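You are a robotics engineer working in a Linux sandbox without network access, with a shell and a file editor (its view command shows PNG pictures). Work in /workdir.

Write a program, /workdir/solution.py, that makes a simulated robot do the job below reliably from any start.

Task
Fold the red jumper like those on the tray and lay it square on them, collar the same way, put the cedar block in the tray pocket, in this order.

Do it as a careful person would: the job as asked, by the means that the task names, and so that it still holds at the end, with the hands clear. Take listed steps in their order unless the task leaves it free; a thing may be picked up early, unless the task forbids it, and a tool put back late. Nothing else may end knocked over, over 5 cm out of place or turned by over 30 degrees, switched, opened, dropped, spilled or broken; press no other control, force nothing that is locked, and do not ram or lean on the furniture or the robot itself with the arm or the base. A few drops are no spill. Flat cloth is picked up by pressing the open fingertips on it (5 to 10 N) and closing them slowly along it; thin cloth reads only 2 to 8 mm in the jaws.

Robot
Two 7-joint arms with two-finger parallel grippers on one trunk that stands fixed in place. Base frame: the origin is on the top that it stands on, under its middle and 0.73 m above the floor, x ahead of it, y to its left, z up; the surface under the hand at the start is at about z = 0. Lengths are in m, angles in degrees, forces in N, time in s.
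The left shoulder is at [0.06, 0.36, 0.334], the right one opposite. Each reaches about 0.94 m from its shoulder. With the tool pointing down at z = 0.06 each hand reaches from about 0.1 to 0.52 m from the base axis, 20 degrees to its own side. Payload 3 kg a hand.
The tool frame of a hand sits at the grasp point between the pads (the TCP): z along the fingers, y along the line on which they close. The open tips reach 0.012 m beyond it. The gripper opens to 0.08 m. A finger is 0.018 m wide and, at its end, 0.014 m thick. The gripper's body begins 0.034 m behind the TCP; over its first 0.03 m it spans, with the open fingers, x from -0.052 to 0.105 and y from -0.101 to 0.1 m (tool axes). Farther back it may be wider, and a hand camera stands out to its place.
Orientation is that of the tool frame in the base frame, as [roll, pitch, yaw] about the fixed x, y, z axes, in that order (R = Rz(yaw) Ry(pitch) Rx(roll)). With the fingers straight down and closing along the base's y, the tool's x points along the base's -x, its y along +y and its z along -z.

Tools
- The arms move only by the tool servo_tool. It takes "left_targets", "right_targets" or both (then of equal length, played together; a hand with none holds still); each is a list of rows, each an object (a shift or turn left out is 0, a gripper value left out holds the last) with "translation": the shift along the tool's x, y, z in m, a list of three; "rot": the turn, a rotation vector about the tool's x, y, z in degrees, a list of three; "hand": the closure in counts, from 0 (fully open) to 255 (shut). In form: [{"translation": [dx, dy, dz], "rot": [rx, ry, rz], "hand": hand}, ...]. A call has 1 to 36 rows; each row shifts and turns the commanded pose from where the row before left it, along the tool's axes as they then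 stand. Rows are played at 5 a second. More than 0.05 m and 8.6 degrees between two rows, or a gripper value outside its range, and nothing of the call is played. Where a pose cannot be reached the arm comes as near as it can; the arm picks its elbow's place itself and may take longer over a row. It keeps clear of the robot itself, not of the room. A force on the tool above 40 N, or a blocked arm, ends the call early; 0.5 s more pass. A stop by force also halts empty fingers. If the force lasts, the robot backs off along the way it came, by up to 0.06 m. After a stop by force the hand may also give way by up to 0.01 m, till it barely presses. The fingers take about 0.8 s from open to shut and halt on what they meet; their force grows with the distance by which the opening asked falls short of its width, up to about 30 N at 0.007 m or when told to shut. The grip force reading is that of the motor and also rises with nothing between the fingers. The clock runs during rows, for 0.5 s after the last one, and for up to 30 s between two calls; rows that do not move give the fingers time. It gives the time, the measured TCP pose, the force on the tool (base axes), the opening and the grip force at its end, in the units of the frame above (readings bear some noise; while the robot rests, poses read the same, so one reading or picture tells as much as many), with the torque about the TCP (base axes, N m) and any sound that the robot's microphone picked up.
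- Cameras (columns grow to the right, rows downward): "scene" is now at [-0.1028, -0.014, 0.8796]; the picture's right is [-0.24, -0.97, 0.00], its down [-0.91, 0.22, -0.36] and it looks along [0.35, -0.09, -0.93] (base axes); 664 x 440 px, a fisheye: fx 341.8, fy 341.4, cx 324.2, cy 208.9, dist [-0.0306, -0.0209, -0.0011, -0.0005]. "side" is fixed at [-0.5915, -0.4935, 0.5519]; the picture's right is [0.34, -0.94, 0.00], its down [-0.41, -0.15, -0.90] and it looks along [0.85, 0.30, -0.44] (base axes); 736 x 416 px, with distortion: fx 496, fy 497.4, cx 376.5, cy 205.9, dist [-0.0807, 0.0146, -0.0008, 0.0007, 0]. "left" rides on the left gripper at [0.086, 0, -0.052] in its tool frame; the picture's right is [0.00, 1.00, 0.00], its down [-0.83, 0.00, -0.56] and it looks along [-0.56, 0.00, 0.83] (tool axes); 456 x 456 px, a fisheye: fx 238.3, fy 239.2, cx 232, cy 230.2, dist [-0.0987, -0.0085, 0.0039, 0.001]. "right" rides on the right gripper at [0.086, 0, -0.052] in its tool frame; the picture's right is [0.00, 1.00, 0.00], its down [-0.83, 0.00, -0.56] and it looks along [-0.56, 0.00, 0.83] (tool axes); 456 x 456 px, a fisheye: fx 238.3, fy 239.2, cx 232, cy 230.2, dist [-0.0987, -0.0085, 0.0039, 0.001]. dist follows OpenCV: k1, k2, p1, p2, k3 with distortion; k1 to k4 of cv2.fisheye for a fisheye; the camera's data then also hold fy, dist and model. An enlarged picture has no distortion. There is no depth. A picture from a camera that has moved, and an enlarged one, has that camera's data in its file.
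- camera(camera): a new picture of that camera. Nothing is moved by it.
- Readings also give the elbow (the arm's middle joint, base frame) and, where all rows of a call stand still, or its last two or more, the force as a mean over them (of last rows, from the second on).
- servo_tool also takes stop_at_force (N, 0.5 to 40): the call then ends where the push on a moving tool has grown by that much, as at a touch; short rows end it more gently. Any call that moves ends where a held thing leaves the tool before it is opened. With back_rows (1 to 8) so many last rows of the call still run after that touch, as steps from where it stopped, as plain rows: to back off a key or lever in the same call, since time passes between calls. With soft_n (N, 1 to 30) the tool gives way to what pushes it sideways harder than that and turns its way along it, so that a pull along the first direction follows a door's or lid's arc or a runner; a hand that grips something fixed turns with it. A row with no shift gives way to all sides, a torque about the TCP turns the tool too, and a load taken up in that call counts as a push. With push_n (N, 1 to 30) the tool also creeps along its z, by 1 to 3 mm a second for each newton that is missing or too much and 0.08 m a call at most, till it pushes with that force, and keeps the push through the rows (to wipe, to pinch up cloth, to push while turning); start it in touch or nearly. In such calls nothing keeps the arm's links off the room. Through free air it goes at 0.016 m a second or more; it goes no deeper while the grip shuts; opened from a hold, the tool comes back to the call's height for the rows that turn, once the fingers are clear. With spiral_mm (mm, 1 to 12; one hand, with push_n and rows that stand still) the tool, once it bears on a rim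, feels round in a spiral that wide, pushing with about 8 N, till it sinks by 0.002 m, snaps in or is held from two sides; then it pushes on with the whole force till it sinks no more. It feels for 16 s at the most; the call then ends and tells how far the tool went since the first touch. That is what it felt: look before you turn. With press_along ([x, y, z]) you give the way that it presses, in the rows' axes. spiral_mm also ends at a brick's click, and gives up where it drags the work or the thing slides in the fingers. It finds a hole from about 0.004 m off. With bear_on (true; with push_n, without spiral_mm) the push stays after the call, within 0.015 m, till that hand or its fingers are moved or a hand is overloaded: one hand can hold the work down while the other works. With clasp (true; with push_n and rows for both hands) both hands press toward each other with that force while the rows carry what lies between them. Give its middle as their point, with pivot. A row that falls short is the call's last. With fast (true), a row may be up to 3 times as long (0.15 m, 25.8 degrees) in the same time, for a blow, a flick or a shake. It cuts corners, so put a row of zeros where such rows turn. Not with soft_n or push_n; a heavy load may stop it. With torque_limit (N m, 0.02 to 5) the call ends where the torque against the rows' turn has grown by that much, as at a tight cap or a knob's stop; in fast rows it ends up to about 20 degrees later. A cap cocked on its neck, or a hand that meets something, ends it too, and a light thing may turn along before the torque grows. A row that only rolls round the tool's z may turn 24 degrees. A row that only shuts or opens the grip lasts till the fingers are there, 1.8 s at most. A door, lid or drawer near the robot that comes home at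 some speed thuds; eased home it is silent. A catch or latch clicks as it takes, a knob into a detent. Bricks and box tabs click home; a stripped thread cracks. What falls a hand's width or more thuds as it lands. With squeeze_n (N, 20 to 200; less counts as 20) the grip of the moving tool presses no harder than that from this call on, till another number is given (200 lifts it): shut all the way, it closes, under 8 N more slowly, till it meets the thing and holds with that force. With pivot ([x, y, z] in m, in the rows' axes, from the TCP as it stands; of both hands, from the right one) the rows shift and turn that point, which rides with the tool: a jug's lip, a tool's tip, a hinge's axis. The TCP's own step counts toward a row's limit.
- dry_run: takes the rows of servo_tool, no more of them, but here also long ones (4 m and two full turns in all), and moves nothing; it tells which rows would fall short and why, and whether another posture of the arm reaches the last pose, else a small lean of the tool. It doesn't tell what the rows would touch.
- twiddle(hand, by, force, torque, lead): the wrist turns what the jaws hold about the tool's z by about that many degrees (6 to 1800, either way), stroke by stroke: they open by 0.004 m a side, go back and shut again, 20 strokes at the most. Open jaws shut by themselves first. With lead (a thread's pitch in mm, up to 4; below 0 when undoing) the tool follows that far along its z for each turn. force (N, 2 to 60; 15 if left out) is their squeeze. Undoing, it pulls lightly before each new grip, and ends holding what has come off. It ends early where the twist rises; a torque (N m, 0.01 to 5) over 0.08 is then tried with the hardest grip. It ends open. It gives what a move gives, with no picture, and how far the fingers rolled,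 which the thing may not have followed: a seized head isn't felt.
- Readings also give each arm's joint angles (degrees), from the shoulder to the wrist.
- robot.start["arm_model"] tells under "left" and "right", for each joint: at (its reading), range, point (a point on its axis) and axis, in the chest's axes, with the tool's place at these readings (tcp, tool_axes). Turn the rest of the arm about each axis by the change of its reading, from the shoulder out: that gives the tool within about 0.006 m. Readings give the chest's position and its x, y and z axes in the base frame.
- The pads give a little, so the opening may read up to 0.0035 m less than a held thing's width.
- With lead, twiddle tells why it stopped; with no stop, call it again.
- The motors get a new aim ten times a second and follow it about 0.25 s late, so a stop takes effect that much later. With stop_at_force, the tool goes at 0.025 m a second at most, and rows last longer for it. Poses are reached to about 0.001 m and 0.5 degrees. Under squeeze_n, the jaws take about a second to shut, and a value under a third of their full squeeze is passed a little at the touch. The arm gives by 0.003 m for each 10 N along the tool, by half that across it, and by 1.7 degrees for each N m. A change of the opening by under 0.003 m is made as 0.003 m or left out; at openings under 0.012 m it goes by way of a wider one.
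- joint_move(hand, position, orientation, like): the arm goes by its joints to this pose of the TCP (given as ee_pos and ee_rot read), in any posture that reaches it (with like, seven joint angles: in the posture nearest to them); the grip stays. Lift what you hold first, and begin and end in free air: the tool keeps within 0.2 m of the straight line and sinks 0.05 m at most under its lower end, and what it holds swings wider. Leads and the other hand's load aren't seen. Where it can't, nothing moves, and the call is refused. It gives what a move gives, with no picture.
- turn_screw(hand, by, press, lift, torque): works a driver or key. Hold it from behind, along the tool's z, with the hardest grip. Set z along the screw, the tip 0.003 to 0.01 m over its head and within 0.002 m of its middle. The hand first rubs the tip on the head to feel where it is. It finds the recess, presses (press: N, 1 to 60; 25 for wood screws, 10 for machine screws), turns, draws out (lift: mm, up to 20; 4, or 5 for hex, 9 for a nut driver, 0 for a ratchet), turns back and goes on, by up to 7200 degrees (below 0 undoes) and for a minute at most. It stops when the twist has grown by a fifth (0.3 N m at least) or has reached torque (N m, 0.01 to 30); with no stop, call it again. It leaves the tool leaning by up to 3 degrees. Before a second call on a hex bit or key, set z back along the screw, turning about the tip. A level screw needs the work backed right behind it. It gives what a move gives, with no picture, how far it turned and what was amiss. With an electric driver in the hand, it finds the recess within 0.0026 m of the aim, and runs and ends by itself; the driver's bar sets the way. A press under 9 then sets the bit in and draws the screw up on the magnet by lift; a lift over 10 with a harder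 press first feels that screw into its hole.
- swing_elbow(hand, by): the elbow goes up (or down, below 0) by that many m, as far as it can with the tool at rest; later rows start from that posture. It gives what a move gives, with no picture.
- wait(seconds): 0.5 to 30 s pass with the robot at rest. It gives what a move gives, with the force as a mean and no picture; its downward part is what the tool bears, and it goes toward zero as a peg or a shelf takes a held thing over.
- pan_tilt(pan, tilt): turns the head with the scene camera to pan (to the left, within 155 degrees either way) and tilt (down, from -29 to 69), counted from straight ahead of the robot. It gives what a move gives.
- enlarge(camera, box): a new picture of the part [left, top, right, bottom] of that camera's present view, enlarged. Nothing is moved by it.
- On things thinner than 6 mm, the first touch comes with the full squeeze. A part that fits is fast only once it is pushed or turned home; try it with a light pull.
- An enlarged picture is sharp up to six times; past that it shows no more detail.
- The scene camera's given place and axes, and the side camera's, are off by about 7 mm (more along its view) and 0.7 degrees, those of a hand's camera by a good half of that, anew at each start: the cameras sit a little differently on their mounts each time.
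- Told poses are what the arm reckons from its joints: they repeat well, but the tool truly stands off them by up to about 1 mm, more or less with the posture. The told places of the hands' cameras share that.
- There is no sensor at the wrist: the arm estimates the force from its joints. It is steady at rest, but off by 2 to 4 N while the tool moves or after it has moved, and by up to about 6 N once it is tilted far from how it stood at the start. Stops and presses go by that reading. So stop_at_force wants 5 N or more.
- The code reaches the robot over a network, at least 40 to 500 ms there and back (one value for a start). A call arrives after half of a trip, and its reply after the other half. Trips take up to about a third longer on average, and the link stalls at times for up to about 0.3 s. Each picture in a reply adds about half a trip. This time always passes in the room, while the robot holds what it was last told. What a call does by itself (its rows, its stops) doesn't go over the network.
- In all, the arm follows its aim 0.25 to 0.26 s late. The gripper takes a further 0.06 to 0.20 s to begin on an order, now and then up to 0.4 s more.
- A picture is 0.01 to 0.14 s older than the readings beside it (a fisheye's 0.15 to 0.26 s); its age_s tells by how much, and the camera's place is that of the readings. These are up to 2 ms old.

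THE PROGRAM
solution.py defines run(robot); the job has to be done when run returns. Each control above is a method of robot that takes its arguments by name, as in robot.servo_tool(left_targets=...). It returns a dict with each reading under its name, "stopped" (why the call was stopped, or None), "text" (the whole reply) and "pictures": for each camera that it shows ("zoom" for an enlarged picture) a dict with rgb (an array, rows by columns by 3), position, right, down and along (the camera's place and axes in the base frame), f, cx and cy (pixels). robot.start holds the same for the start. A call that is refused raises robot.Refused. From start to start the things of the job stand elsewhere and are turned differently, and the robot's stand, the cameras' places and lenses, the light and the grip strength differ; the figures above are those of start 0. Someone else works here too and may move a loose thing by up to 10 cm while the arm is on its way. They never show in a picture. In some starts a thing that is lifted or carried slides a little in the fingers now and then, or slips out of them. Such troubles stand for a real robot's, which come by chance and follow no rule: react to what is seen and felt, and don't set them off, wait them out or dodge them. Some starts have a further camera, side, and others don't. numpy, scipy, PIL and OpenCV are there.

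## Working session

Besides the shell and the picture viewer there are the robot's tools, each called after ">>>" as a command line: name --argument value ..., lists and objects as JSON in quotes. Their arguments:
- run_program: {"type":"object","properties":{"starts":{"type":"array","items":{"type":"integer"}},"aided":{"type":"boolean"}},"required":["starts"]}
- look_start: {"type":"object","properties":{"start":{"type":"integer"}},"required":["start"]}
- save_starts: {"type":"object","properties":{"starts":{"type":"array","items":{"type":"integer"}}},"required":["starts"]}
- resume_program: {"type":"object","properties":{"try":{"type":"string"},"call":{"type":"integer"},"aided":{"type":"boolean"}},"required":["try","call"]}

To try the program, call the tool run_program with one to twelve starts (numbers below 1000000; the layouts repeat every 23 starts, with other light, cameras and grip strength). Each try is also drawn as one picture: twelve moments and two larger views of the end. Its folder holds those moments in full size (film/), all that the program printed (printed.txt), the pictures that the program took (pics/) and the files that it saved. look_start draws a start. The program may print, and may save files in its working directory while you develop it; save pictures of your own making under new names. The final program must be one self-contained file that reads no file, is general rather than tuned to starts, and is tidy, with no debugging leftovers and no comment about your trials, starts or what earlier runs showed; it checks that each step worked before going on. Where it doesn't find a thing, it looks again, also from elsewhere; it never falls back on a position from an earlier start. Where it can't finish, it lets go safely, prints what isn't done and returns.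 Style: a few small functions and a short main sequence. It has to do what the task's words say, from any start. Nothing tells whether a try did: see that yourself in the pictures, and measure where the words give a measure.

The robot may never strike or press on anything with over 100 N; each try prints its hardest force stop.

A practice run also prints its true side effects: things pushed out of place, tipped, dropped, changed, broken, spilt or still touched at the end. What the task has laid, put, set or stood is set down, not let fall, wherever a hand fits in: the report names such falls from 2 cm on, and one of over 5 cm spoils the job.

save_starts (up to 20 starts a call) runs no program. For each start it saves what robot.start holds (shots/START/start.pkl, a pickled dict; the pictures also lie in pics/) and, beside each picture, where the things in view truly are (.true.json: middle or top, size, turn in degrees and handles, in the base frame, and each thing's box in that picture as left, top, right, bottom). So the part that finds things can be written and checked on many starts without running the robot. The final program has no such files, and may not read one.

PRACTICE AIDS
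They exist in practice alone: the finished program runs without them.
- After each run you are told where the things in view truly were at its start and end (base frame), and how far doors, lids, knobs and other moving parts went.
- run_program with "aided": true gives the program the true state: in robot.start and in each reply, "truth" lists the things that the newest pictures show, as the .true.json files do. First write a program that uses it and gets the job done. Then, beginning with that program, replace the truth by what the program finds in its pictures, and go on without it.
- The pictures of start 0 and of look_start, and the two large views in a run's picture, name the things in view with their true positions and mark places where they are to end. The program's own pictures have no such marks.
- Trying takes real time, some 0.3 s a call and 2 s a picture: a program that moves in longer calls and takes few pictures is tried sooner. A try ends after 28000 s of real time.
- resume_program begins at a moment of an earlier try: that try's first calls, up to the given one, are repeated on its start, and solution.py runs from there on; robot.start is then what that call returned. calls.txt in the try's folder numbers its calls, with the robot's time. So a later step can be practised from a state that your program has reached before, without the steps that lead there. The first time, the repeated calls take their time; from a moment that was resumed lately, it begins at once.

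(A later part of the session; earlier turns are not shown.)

View /workdir/tmp/m.png

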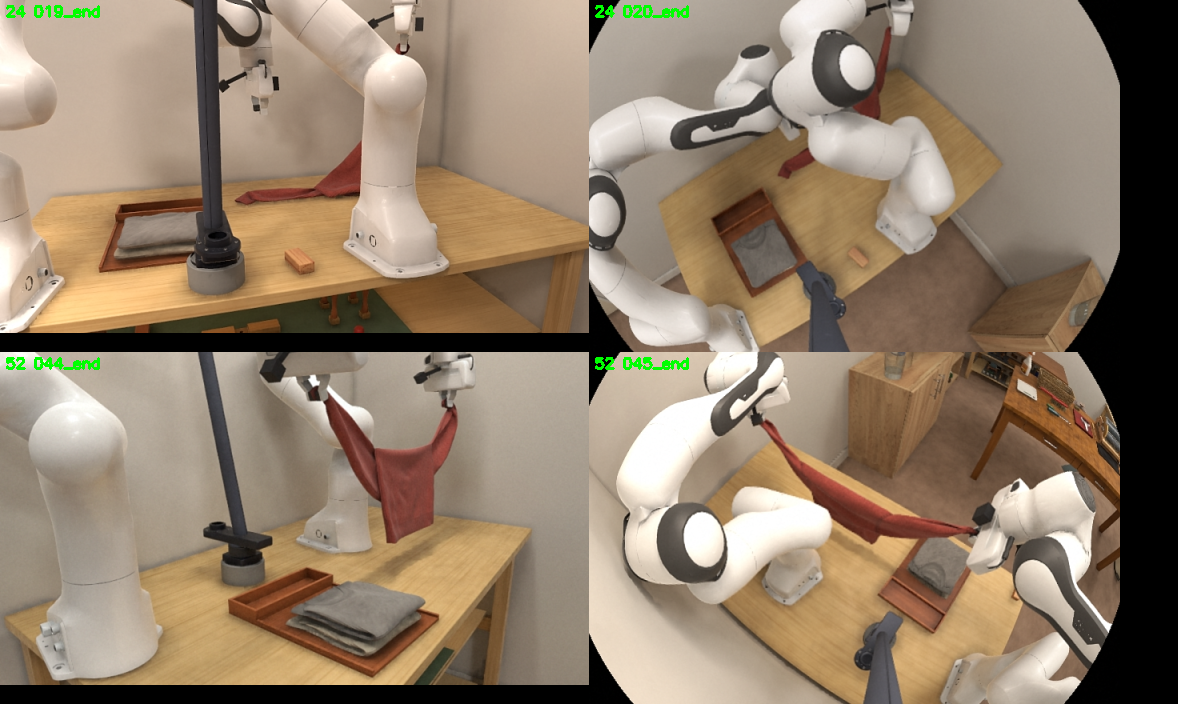

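```bash
cd /workdir; ls; ls dev runs; cat dev/core.py
```

```text
dev
pics
runs
shots
solution.py
start0
tmp
dev:
base.py
core.py
core_old.py
core_v2.py
e1.py
e2.py
e3.py
e4.py
e5.py
e6.py
e7.py
e8.py
kin.py
lib.py
mont.py
ov.py
raw.py
see.py
see_v2.py
tv.py

runs:
003_start0
004_start0
005_start0
005_start2
005_start5
005_start8
006_start0
006_start1
006_start12
006_start2
006_start3
006_start4
006_start5
006_start6
007_start100
007_start123
007_start31
007_start54
007_start77
007_start8
008_start0
008_start2
008_start24
008_start26
008_start30
008_start35
008_start5
008_start50
008_start52
008_start55
008_start61
008_start8
009_start0
009_start2
009_start5
009_start8
010_start0
010_start2
010_start8
011_start0
011_start2
011_start24
011_start26
011_start30
011_start33
011_start35
011_start5
011_start50
011_start52
011_start55
011_start8
012_start0
012_start26
012_start28
012_start8
013_start0
013_start2
013_start24
013_start31
013_start33
013_start50
013_start52
013_start55
013_start7
013_start74
013_start81
013_start82
import time, pickle, os  #dbg
import numpy as np
import cv2
from scipy import ndimage
from scipy.spatial.transform import Rotation as Rot

NEAR, FAR = HANDS = ("near", "far")
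SIDE = {NEAR: 1, FAR: -1}
DOWN = np.diag([-1.0, 1.0, -1.0])
UP = np.array([0, 0, 1.0, 0, 0, 0])
CAMERA_AT = np.array([0.086, 0.0, -0.052])
WRIST_BACK, WRIST_ASIDE = 0.207, 0.088
FOLDED, STRETCHED = 0.255, 0.69


class Trouble(Exception):
    """A step didn't come out as it should."""


def unit(v):
    return np.asarray(v, float) / (np.linalg.norm(v, axis=-1, keepdims=True) + 1e-12)


def heading(v):
    return np.degrees(np.arctan2(v[1], v[0]))


def toward(angle):
    return np.array([np.cos(np.radians(angle)), np.sin(np.radians(angle))])


def across(v):
    return np.array([-v[1], v[0]])


def wrap(angle):
    return (angle + 180) % 360 - 180


def counts(width):
    return int(round(255 * (1 - width / 0.08)))


def pose(xy, z, yaw, lean=(0, 0)):
    """x, y, z, the yaw that the hand's camera faces, and the lean of the tips in x and y."""
    return np.array([xy[0], xy[1], z, yaw, lean[0], lean[1]], float)


def rotation(p):
    lean = Rot.from_rotvec([p[5], -p[4], 0], degrees=True)
    return (lean * Rot.from_euler("z", p[3], degrees=True)).as_matrix() @ DOWN


def view(xy, height, yaw, lean=20):
    """The pose that puts a hand's camera over this place, with the fingers out of its way."""
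    p = pose(xy, height, yaw, -lean * toward(yaw))
    p[:3] -= rotation(p) @ CAMERA_AT
    return p


def project(pic, points):
    p = np.asarray(points, float) - pic["position"]
    x, y, z = p @ pic["right"], p @ pic["down"], p @ pic["along"]
    r = np.hypot(x, y) + 1e-12
    angle = np.arctan2(r, z)
    if pic.get("model") == "fisheye":
        spread = angle * np.polyval(np.r_[pic["dist"][3::-1], 1], angle ** 2)
    else:
        spread = np.tan(np.minimum(angle, 1.3))
    spread = np.where(angle < 1.3, spread, 100) / r
    return np.stack([pic["cx"] + pic["f"] * x * spread, pic["cy"] + pic.get("fy", pic["f"]) * y * spread], -1)


class Arms:
    """Both arms, in the base frame mirrored so that the near arm and the jumper are at positive y."""

    def __init__(self, robot, side):
        self.robot, self.now, self.side = robot, robot.start, side
        self.n = 0  #dbg
        self.mirror = np.array([1.0, side, 1.0])
        self.name = dict(zip(HANDS[::side], ("left", "right")))
        feet = {h: robot.start["arm_model"][self.name[h]]["point"][0] for h in HANDS}
        self.shoulder = {h: (np.array([*feet[h][:2], 0]) + robot.start["chest position"]) * self.mirror for h in HANDS}
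        self.aim = {h: pose((0, 0), 0, 0) for h in HANDS}
        self.aim = {h: self.measured(h) for h in HANDS}

    def call(self, name, **arguments):
        t = time.time()  #dbg
        self.n += 1  #dbg
        try:
            reply = getattr(self.robot, name)(**arguments)
        except self.robot.Refused as refusal:
            self.log(f"[{self.n}] {name} REFUSED {refusal}")  #dbg
            raise Trouble(str(refusal))
        if "left_ee_pos" in reply:
            self.now = reply
        extra = [l for l in reply['text'].split('\n') if l.split(':')[0] not in self.robot.start and not any(k in l for k in ('joints allow', 'mean force', 'so far', 'stopped in'))] if name not in ('camera', 'enlarge') else ''  #dbg
        if name not in ('camera', 'enlarge'): self.log(f"[{self.n}] {name} real {time.time()-t:.0f} sim {reply.get('time')} {str(reply.get('stopped') or '')[:110]} {str(extra or '')[:220]}")  #dbg
        return reply

    def log(self, *a):  #dbg
        with open('log.txt', 'a') as f: print(*[np.round(x, 3) if isinstance(x, (float, np.ndarray, np.floating)) else x for x in a], file=f)  #dbg

    def show(self, h):  #dbg
        r, n = self.now, self.name[h]  #dbg
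        self.log('   ', h, self.at(h), self.aim[h][3:].round(), 'F', r[n+'_force'], 'w', str(r[n+'_gripper_width']), 'q', np.round(r[n+'_joint angles']).astype(int).tolist())  #dbg

    def truth(self, name='red jumper'):  #dbg
        for x in self.now.get('truth') or []:  #dbg
            if x['name'] == name: return {k: np.array(v) * self.mirror if k in ('centre', 'top', 'own_corners', 'neck', 'corners') else v * self.side if k == 'yaw' else v for k, v in x.items()}  #dbg

    def tr(self):  #dbg
        t = self.truth()  #dbg
        if t: self.log('    T', *[np.round(t[k], 3).tolist() for k in ('own_corners', 'neck', 'lies_open', 'top_z')])  #dbg

    def snap(self, camera, tag=None, box=None):
        camera = self.name.get(camera, camera)
        if box is None:
            pic = self.call("camera", camera=camera)["pictures"][camera]
        else:
            pic = self.call("enlarge", camera=camera, box=[int(v) for v in box])["pictures"]["zoom"]
        pic = {**pic, **{k: np.array(pic[k]) * self.mirror for k in ("position", "right", "down", "along")}}
        pic['truth'] = self.truth()  #dbg
        pickle.dump(pic, open(f'{self.n:03d}_{tag}.pkl', 'wb'))  #dbg
        return pic

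    def at(self, hand):
        return self.mirror * self.now[self.name[hand] + "_ee_pos"]

    def mirrored(self, axes):
        return axes * np.outer(self.mirror, self.mirror)

    def axes(self, hand):
        return self.mirrored(Rot.from_euler("xyz", self.now[self.name[hand] + "_ee_rot"], degrees=True).as_matrix())

    def width(self, hand):
        return self.now[self.name[hand] + "_gripper_width"]

    def measured(self, hand):
        axes = self.axes(hand)
        lean = np.degrees(np.arccos(np.clip(-axes[2, 2], -1, 1))) * unit(axes[:2, 2])
        upright = rotation(pose((0, 0), 0, 0, lean)).T @ axes
        yaw = self.aim[hand][3] + wrap(-heading(upright[:, 0]) - self.aim[hand][3])
        return pose(self.at(hand), self.at(hand)[2], yaw, lean)

    def outward(self, hand, xy):
        return unit(np.asarray(xy)[:2] - self.shoulder[hand][:2])

    def yaw_for(self, hand, xy, yaw, liked):
        """That yaw or its opposite: the one nearer to the liked one that the wrist can take at that place."""
        middle = heading(self.outward(hand, xy)) - 45 * SIDE[hand]
        middle = np.clip(liked, middle - 65, middle + 65)
        return middle + (yaw - middle + 90) % 180 - 90

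    def strain(self, hand, p, leans):
        """For each lean, by how much the arm is folded or stretched too far at this place."""
        size = np.radians(np.linalg.norm(leans, axis=1, keepdims=True))
        tips = np.hstack([np.sin(size) * unit(leans), -np.cos(size)])
        back = np.r_[-self.outward(hand, p), 0]
        wrist = p[:3] - WRIST_BACK * tips + WRIST_ASIDE * unit(back - (tips @ back)[:, None] * tips)
        span = np.linalg.norm(wrist - self.shoulder[hand], axis=1)
        return np.maximum(np.maximum(FOLDED - span, span - STRETCHED), 0)

    def eased(self, hand, p, way=None, limits=(-45, 65)):
        """The pose, leant along way just enough to be in easy reach."""
        more = np.arange(*limits, 0.5)
        leans = p[4:] + more[:, None] * (self.outward(hand, p) if way is None else way)
        return np.r_[p[:4], leans[np.argmin(np.abs(more) + 1e4 * self.strain(hand, p, leans))]]

    def stance(self, hand, xy, z, yaw):
        """A pose with level fingertips and a yaw as near to this one as the arm's reach allows."""
        radial = (heading(self.outward(hand, xy)) - yaw + 90) % 180 - 90
        for turn in np.linspace(0, radial, 10):
            p = self.eased(hand, pose(xy, z, yaw + turn), toward(yaw + turn), (-35, 15))
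            if self.strain(hand, p, p[None, 4:])[0] < 0.002:
                return p
        raise Trouble(f"the {self.name[hand]} hand can't reach {np.round(xy * self.mirror[:2], 2)}")

    def go(self, hand, p):
        """Take a hand through free air to a pose, with its elbow up."""
        p = self.eased(hand, p)
        swing = heading(self.outward(hand, p))
        reach = np.linalg.norm(p[:2] - self.shoulder[hand][:2])
        like = [-SIDE[hand] * swing, 90 * (reach - 0.2 - p[2]), 0, 120, 0, 55, SIDE[hand] * (p[3] - swing)]
        try:
            reply = self.call("joint_move", hand=self.name[hand], position=(p[:3] * self.mirror).tolist(), like=[float(v) for v in like],
                              orientation=Rot.from_matrix(self.mirrored(rotation(p))).as_euler("xyz", degrees=True).tolist())
        except Trouble:
            return self.move({hand: [p]})
        self.aim[hand] = p
        self.show(hand)  #dbg
        self.check(reply, [hand])

    def check(self, reply, hands):
        if reply["stopped"] or any(np.linalg.norm(self.at(h) - self.aim[h][:3]) > 0.015 for h in hands):
            self.aim.update({h: self.measured(h) for h in hands})
            raise Trouble(reply["stopped"] or "a hand fell short")

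    def path(self, ways, speed):
        """Way points of each hand, turned into poses a fifth of a second apart."""
        start, steps = {h: self.measured(h) for h in ways}, {h: [] for h in ways}
        for ends in zip(*[zip([start[h]] + w[:-1], w) for h, w in ways.items()]):
            legs = np.array([[self.eased(h, p) for p in np.linspace(a, b, 25)] for h, (a, b) in zip(ways, ends)])
            legs[:, 0] = [([start[h]] + steps[h])[-1] for h in ways]
            gaps = np.diff(legs, axis=1)
            cost = np.maximum(np.linalg.norm(gaps[..., :3], axis=2) * 5 / speed, np.linalg.norm(gaps[..., 3:], axis=2) / 7.5)
            clock = np.r_[0, np.cumsum(cost.max(0) + 1e-6)]
            ticks = np.linspace(0, clock[-1], int(np.ceil(clock[-1])) + 1)[1:]
            for h, leg in zip(ways, legs):
                steps[h] += list(np.array([np.interp(ticks, clock, c) for c in leg.T]).T)
        return {h: [*s[:-1], 0.4 * ([start[h]] + s)[-2] + 0.6 * s[-1], s[-1]] for h, s in steps.items()}

    def rows(self, hand, poses):
        here, axes, rows = self.at(hand), self.axes(hand), []
        for p in poses:
            then = rotation(p)
            rows.append({"translation": (axes.T @ (p[:3] - here) * self.mirror).tolist(),
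                         "rot": Rot.from_matrix(self.mirrored(axes.T @ then)).as_rotvec(degrees=True).tolist()})
            here, axes = p[:3], then
        return rows

    def play(self, rows, **options):
        for first in range(0, max(map(len, rows.values())), 36):
            reply = self.call("servo_tool", **{self.name[h] + "_targets": r[first:first + 36] for h, r in rows.items()}, **options)
            if reply["stopped"]:
                break
        for h in rows: self.show(h)  #dbg
        return reply

    def move(self, ways, speed=0.23, opening=None, rest=0):
        """Take the hands through their way points together."""
        steps = self.path(ways, speed)
        rows = {h: self.rows(h, s + s[-1:] * rest) for h, s in steps.items()}
        for h in ways:
            self.aim[h] = steps[h][-1]
            if opening is not None:
                rows[h][0]["hand"] = counts(opening)
        self.check(self.play(rows), ways)

    def fingers(self, hands, widths, **options):
        return self.play({h: [{"hand": counts(w)} for w in widths] for h in hands}, **options)
```

```bash
cd /workdir; cat dev/see.py; cat dev/e8.py; cat dev/lib.py dev/ov.py dev/raw.py
```

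```text
CELL = 0.002
XS, YS = np.arange(-0.2, 0.8, CELL), np.arange(-1.0, 1.0, CELL)
GRID = np.stack(np.meshgrid(XS, YS, indexing="ij"), -1)


def from_above(pic, grid=GRID, z=0.003):
    """The picture as it would look from straight above, and where it holds anything."""
    uv = project(pic, np.dstack([grid, np.full(grid.shape[:2], z)])).astype(np.float32)
    rgb = cv2.remap(pic["rgb"], uv[..., 0], uv[..., 1], cv2.INTER_LINEAR)
    return rgb, rgb.max(-1) > 12


def chroma(rgb):
    logs = np.log(cv2.GaussianBlur(rgb.astype(np.float32), (0, 0), 0.8) + 4)
    return logs[..., 0] - logs[..., 1], logs[..., 1] - logs[..., 2]


def largest(mask):
    n, labels, stats, _ = cv2.connectedComponentsWithStats(mask.astype(np.uint8))
    return labels == 1 + np.argmax(stats[1:, 4]) if n > 1 else mask > 0


class Cloth:
    def __init__(self, pic, z=0.003, beyond=-1.0):
        self.pic = pic
        self.rgb, seen = from_above(pic, z=z)
        a, b = chroma(self.rgb)
        wood = seen & (b > 0.25) & (a > 0.05) & (a < b) & (np.linalg.norm(GRID - pic["position"][:2], axis=-1) < 0.35)
        a, b = a - np.median(a[wood]), b - np.median(b[wood])
        self.wood = seen & (np.abs(a) < 0.13) & (b > -0.17)
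        red = (seen & (a - b > 0.42) & (a > 0.25) & (b < -0.08) & (GRID[..., 1] > beyond)).astype(np.uint8)
        red = cv2.morphologyEx(red, cv2.MORPH_OPEN, np.ones((3, 3), np.uint8))
        self.mask = ndimage.binary_fill_holes(largest(cv2.morphologyEx(red, cv2.MORPH_CLOSE, np.ones((3, 3), np.uint8))))
        self.points = GRID[self.mask]

    def edges(self):
        """How far the table top reaches in x and in y."""
        top = largest(ndimage.binary_opening(self.wood, iterations=3))
        return XS[top.sum(1) > 0.1 / CELL].max(), YS[top.sum(0) > 0.1 / CELL].max()

    def farthest(self, way, among=slice(None)):
        points = self.points[among]
        reach = points @ unit(way)
        return points[reach > reach.max() - 0.002].mean(0)

    def end(self, start):
        """The tip that lies farthest from start, and the way from it into the cloth."""
        full = cv2.GaussianBlur(self.mask.astype(np.float32), (0, 0), 0.015 / CELL)[self.mask]
        tip = self.points[np.argmax(np.linalg.norm(self.points - start, axis=1) - 0.1 * full)]
        near = self.points[np.linalg.norm(self.points - tip, axis=1) < 0.04]
        return tip, unit(near.mean(0) - tip)

    def thickest(self):
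        depth = cv2.distanceTransform(self.mask.astype(np.uint8), cv2.DIST_L2, 5)
        return GRID[depth > 0.9 * depth.max()].mean(0)

    def cuff(self, way):
        """The middle of the end that reaches farthest that way, and the way from it along the sleeve."""
        tip = self.farthest(way)
        gap = np.linalg.norm(self.points - tip, axis=1)
        inward = unit(self.points[(gap > 0.06) & (gap < 0.11)].mean(0) - self.points[gap < 0.06].mean(0))
        near = self.points[gap < 0.08]
        depth = near @ inward
        return near[depth < depth.min() + 0.03].mean(0), inward


DRY = False


def pinch(b, h, p, width=0.04):
    b.go(h, p + 0.1 * UP)
    if DRY:
        b.move({h: [p + UP * (0.07 if p[1] > 0.45 else 0.01)]}, opening=width)
        return b.fingers([h], [0])
    for attempt in range(2):
        b.move({h: [p]}, opening=width)
        rows = [{"translation": [0, 0, 0]}] * 3 + [{"hand": counts(width / 2)}, {"hand": 255}]
        r = b.play({h: rows}, push_n=6)
        if r['stopped']:
            b.fingers([h], [0])
        if b.width(h) > 0.001:
            return
        b.log('MISSED', h)
        b.move({h: [p + 0.03 * UP]}, opening=width)
    raise Trouble('missed')


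def let_go(b, h, width=0.035):
    b.fingers([h], [width])
    b.move({h: [b.aim[h] + 0.1 * UP]})


def look(b, xy, tag, height=0.45):
    b.go(NEAR, view(xy, height, 0))
    b.tr()
    return Cloth(b.snap(NEAR, tag), beyond=b.rim)


def zoom(b, camera, point, half, tag):
    if camera == 'scene':
        pic = b.scene
    else:
        pic = b.snap(camera, tag + 'wide')
    u, v = project(pic, point)
    h = pic['f'] * half / np.linalg.norm(np.array(point) - pic['position'])
    H, W = pic['rgb'].shape[:2]
    return b.snap(camera, tag, [max(u - h, 0), max(v - h, 0), min(u + h, W), min(v + h, H)])


def low(z):
    return max(z, 0.09) if DRY else z


def setup(robot):
    start = int(os.getcwd().split('start')[-1].split('_')[0])
    b = Arms(robot, 1 if start % 23 in (2, 3, 6, 8, 12, 15, 17, 19) else -1)
    b.start, b.k = start, start // 23
    t = b.truth('tray pocket')
    way = toward(t['yaw'] + 90); way *= np.sign(way[0] * (0.26 - t['top'][0]))
    b.rim = t['top'][1] + 0.121 * way[1] + abs(toward(t['yaw'])[1]) * 0.115 + abs(toward(t['yaw'])[0]) * 0.16
    b.collar = -way
    b.pile = t['top'][:2] + 0.179 * way + 0.0055 * b.side * across(way)
    b.blk = b.truth('cedar block')
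    b.log('pile', b.pile, b.collar, 'rim', b.rim)
    return b


def park(b):
    p = b.blk['centre'][:2]
    yaw = b.yaw_for(FAR, p, b.blk['yaw'], 45)
    b.go(FAR, view(p, 0.25, yaw)); b.snap(FAR, 'block')
    t = b.truth('cedar block'); p = t['centre'][:2]; yaw = b.yaw_for(FAR, p, t['yaw'], 45)
    b.move({FAR: [pose(p, 0.1, yaw), pose(p, 0.018, yaw)]}, opening=0.06); b.fingers([FAR], [0])
    b.move({FAR: [b.aim[FAR] + 0.15 * UP]})
    q = b.stance(FAR, np.array([b.edge - 0.06, -0.38]), 0.019, 0)
    b.go(FAR, q + 0.15 * UP); b.move({FAR: [q]})
    let_go(b, FAR, 0.06)


def hang(b, g, d, liked):
    pinch(b, NEAR, b.stance(NEAR, g, 0.017, b.yaw_for(NEAR, g, heading(d), liked)), 0.05)
    X, Y = b.X, b.Y
    b.move({NEAR: [pose(g + (0.03, -0.03 * (g[1] > 0.5)), 0.25, b.aim[NEAR][3]), pose((X, 0.55), 0.68, 90), pose((X, Y - 0.02), 0.77, 90)]}, rest=2); b.tr()


def inspect(b):
    b.go(FAR, pose((b.X - 0.03, b.Y - 0.33), 0.36, 85, (0, 50)))
    b.snap(FAR, 'hang'); zoom(b, 'scene', [b.X, b.Y, 0.38], 0.25, 'hangscene')


def face(b):
    t = b.truth()
    off = heading(t['neck'][:2] - b.at(NEAR)[:2]) if not DRY else 0
    yaw = wrap(b.aim[NEAR][3] - 10 - off - 15) + 15
    b.log('neck heading', off, 'yaw', yaw)
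    yaw = np.clip(yaw, -110, 135)
    if abs(yaw - b.aim[NEAR][3]) > 12:
        b.move({NEAR: [pose(b.aim[NEAR], 0.77, yaw)]}, rest=3); b.tr()
        b.snap(FAR, 'hang')
    return b.aim[NEAR][3]


def spread(b):
    b.go(FAR, pose((0.33, -0.2), 0.3, 90))
    cloth = look(b, (0.25, 0.6), 'heap')
    b.edge, b.end = cloth.edges()
    b.log('edges', b.edge, b.end)
    if b.blk['centre'][0] > 0.15:
        park(b)
    X, Y = b.X, b.Y = min(0.44, b.edge - 0.07), max(0.19, b.rim + 0.07)
    cloth = Cloth(cloth.pic, 0.01, b.rim)
    tip, d = cloth.end(cloth.thickest())
    hang(b, tip + 0.012 * d, d, 45)
    inspect(b)
    if b.side > 0:
        b.move({NEAR: [pose((X - 0.03, Y + 0.41), 0.42, 90), pose((X - 0.1, 0.72), low(0.06), 90)]}, speed=0.2); b.tr()
        let_go(b, NEAR)
        cloth = look(b, (X - 0.05, Y + 0.15), 'swap', 0.35)
        g, d = (np.array([X, Y]), toward(90)) if DRY else cloth.cuff((0, -1))
        hang(b, g, d, 60)
        b.snap(FAR, 'hang'); zoom(b, 'scene', [b.X, b.Y, 0.38], 0.25, 'hangscene')
    yaw = face(b)
    b.move({NEAR: [pose((X, Y + 0.41), 0.42, yaw)]}, speed=0.2); b.tr()
    b.go(FAR, view((X - 0.02, Y - 0.06), 0.3, 90, 5))
    cloth = Cloth(b.snap(FAR, 'trail'), 0.008, b.rim)
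    g, d = (np.array([X, Y]), toward(90)) if DRY else cloth.cuff((0, -1))
    b.log('cuff', g, d)
    pinch(b, FAR, b.stance(FAR, g, 0.017, b.yaw_for(FAR, g, heading(d), 90)), 0.05)
    b.yc, b.xf = max(b.rim + 0.19, 0.28), min(0.44, b.edge - 0.02)
    yaw = np.clip(yaw, -90, 120)
    def both(x, z, half=0.325, lean=20, z2=None):
        return {NEAR: pose((x, b.yc + half), low(z), yaw), FAR: pose((x, b.yc - half), max(z, 0.11), 90, (0, lean))}
    def chain(*w): return {h: [p[h] for p in w] for h in HANDS}
    b.move({NEAR: [pose((X, 0.7), 0.42, yaw), pose((X - 0.02, b.yc + 0.325), 0.42, yaw)],
            FAR: [pose((X, 0.16), 0.25, 90, (0, 15)), pose((X - 0.02, b.yc - 0.325), 0.42, 90, (0, 25))]})
    b.move(chain(both(b.xf - 0.22, 0.40)), rest=2); b.tr()
    b.snap('side', 'T')
    b.move(chain(both(b.xf - 0.17, 0.27), both(b.xf - 0.01, 0.11), both(b.xf + 0.035, 0.035, 0.315)), speed=0.17); b.tr()
    zoom(b, 'scene', [b.xf - 0.09, b.yc, 0], 0.3, 'Tlay')
    t = b.truth()
    if not DRY:
        b.yc, b.xf = t['own_corners'][2:, 1].mean(), t['own_corners'][2:, 0].mean() + 0.11
    b.log('yc xf', b.yc, b.xf)


def fold(b, h):
    s, L, k = SIDE[h], 0.235, b.k % 4
    yaw = b.aim[h][3]
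    def at(u, v, z, turn=0):
        p = b.eased(h, pose((b.xf - v, b.yc + s * u), z, yaw + s * turn, (0, 15) if h == FAR else (0, 0)))
        p[:3] -= 0.012 * rotation(p)[:, 2]
        return p
    def peel(beta): return at(0.095 - L * np.cos(np.radians(beta)), -0.04, L * np.sin(np.radians(beta)) + 0.008)
    way = [at(0.2, -0.04, 0.105), at(0.07, -0.04, 0.165), peel(48)] + ([peel(22)] if k < 2 else [])
    b.move({h: way}, speed=0.14); b.tr()
    zoom(b, 'scene', [b.xf - 0.09, b.yc, 0], 0.25, 'peel')
    turn = 0 if k % 2 == 0 else 70 if h == FAR else np.clip(120 - yaw, 0, 90)
    b.move({h: [at(-0.06, 0.05, 0.11, turn / 2), at(-0.05, 0.135, 0.035, turn)]}, speed=0.12); b.tr()
    let_go(b, h, 0.03)


def carry(b, cloth):
    x0, x1 = (b.xf - 0.19, b.xf) if DRY else np.percentile(cloth.points[:, 0], [3, 97])
    x = (x0 + x1) / 2 + 0.005
    y = b.yc - 0.095 if DRY else np.median([cloth.farthest((0, -1), np.abs(cloth.points[:, 0] - x - d) < 0.002)[1] for d in np.arange(-0.05, 0.051, 0.01)])
    wide = 0.19 if DRY else np.median([cloth.farthest((0, 1), np.abs(cloth.points[:, 0] - x - d) < 0.002)[1] for d in np.arange(-0.05, 0.051, 0.01)]) - y
    b.log('package', x0, x1, y, wide)
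    g = np.array([x, y + 0.018])
    pinch(b, NEAR, b.stance(NEAR, g, 0.027, 0), 0.07)
    b.move({NEAR: [pose(g + (0, 0.04), 0.12, 0), pose(g + (0.02, 0.13), 0.22, 0), pose(g + (0.04, 0.08), 0.32, 0)]}, speed=0.15, rest=2); b.tr()
    b.snap(FAR, 'carry')
    s = -across(b.collar)
    yaw = wrap(heading(-b.collar) + 90) - 90
    def at(along, z, lean): return pose(b.pile + along * s, 0.057 + z, yaw, -lean * s)
    b.go(FAR, pose((0.4, -0.5), 0.3, 90, (0, 40)))
    b.move({NEAR: [pose((0.38, 0.12), 0.33, yaw / 2), at(-0.1, wide + 0.06, 0)]}, speed=0.15, rest=2); b.tr()
    b.snap(FAR, 'over')
    b.move({NEAR: [at(-0.09, wide, 0), at(-0.01, 0.145, 20), at(0.055, 0.085, 35), at(wide / 2 - 0.008, 0.035, 40)]}, speed=0.1); b.tr()
    b.snap(FAR, 'down')
    b.fingers([NEAR], [0.05])
    b.move({NEAR: [at(0.125, 0.06, 40), at(0.135, 0.15, 20)]}, speed=0.12)
    b.go(NEAR, view(b.pile + (0, 0.03), 0.4, -90)); b.tr()
    b.snap(NEAR, 'final'); b.snap(FAR, 'finalside')


def run(robot):
    b = setup(robot)
    try:
        b.call('pan_tilt', pan=b.side * 35, tilt=60)
        b.scene = b.snap('scene', 'scene')
        spread(b)
        fold(b, FAR)
        b.go(FAR, view((b.xf - 0.09, b.yc - 0.1), 0.35, 90, 10)); b.snap(FAR, 'one')
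        b.go(FAR, pose((0.35, -0.25), 0.22, 90, (0, 45)))
        fold(b, NEAR)
        carry(b, look(b, (b.xf - 0.07, b.yc), 'two', 0.4))
    except Exception as e:
        import traceback
        b.log('TROUBLE', traceback.format_exc()[-600:])
        b.snap('side', 'end'); b.snap('scene', 'end')
import sys, glob, json, pickle
sys.path.insert(0,'/workdir/dev')
exec(open('/workdir/dev/core.py').read()); exec(open('/workdir/dev/see.py').read())
from tv import grid, save, L, topview, frontview
def px(box,res,p): return (int(round((box[3]-p[1])/res)), int(round((box[1]-p[0])/res)))
def draw(pic, box, res=0.001, pts=(), cloth=None, z=0.003, label=''):
    im=np.ascontiguousarray(grid(topview(pic,*box,res,z),*box,res))
    if cloth is not None:
        cs,_=cv2.findContours(cloth.mask.astype(np.uint8),cv2.RETR_LIST,cv2.CHAIN_APPROX_NONE)
        for c in cs:
            for j,i in c[::3,0]: 
                u,v=px(box,res,GRID[i,j])
                if 0<=v<im.shape[0] and 0<=u<im.shape[1]: im[v,u]=(0,255,255)
    for k,p in enumerate(pts):
        cv2.circle(im,px(box,res,p),3,(0,255,0),-1)
    cv2.putText(im,label,(30,32),0,0.55,(0,255,0),2)
    return im
def tile(ims,cols,out='/workdir/tmp/m.png'):
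    H=max(m.shape[0] for m in ims); W=max(m.shape[1] for m in ims)
    o=np.zeros((H*((len(ims)+cols-1)//cols),W*cols,3),np.uint8)
    for k,m in enumerate(ims): o[k//cols*H:k//cols*H+m.shape[0],k%cols*W:k%cols*W+m.shape[1]]=m
    save(out,o)
exec(open('/workdir/dev/lib.py').read())
# usage: ov.py RUN tag[,tag] [res] [cols] [starts]
run,tags=sys.argv[1],sys.argv[2].split(',')
res=float(sys.argv[3]) if len(sys.argv)>3 else 0.002
cols=int(sys.argv[4]) if len(sys.argv)>4 else 4
only=[int(v) for v in sys.argv[5].split(',')] if len(sys.argv)>5 else None
ims=[]
for d in sorted(glob.glob(f'/workdir/runs/{run}_*'),key=lambda d:(int(d.split('start')[-1].split('_')[0])%23 in (2,3,6,8,12,15,17,19),int(d.split('start')[-1].split('_')[0]))):
    s=int(d.split('start')[-1].split('_')[0]); B=s%23 in (2,3,6,8,12,15,17,19)
    if only and s not in only: continue
    for tag in tags:
        for f in sorted(glob.glob(f'{d}/*_{tag}.pkl')):
            box=(0.08,0.64,0.0,0.84)
            if os.environ.get('BOX'):
                x0,x1,y0,y1=eval(os.environ['BOX']); box=(x0,x1,y0,y1)
            ims.append(draw(L(f),box,res,label=f'{s} {os.path.basename(f)[:-4]}'))
tile(ims,cols); print(len(ims))
exec(open('/workdir/dev/lib.py').read())
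# raw.py RUN tag scale cols [starts]  : raw pictures, cropped round the red cloth
run,tags=sys.argv[1],sys.argv[2].split(','); sc=float(sys.argv[3]); cols=int(sys.argv[4])
only=[int(v) for v in sys.argv[5].split(',')] if len(sys.argv)>5 else None
ims=[]
def num(d): return int(d.split('start')[-1].split('_')[0])
for d in sorted(glob.glob(f'/workdir/runs/{run}_*'),key=lambda d:(num(d)%23 in (2,3,6,8,12,15,17,19),num(d))):
    if only and num(d) not in only: continue
    for f in sorted(glob.glob(f'{d}/*.pkl')):
        if os.path.basename(f)[4:-4] not in tags: continue
        im=L(f)['rgb']
        if os.environ.get('CROP'):
            a,b=chroma(im); m=largest((a>0.7)&(b<0.22)); ys,xs=np.nonzero(m); H=int(os.environ['CROP'])//2
            if len(ys):
                cy,cx=int(np.clip((ys.min()+ys.max())/2,H,im.shape[0]-H)),int(np.clip((xs.min()+xs.max())/2,H,im.shape[1]-H)); im=im[cy-H:cy+H,cx-H:cx+H]
        im=cv2.resize(im,None,fx=sc,fy=sc,interpolation=cv2.INTER_CUBIC if sc>1 else cv2.INTER_AREA)
        cv2.putText(im,f'{num(d)} {os.path.basename(f)[:-4]}',(5,16),0,0.5,(0,255,0),2); ims.append(im)
tile(ims,cols); print(len(ims))
```

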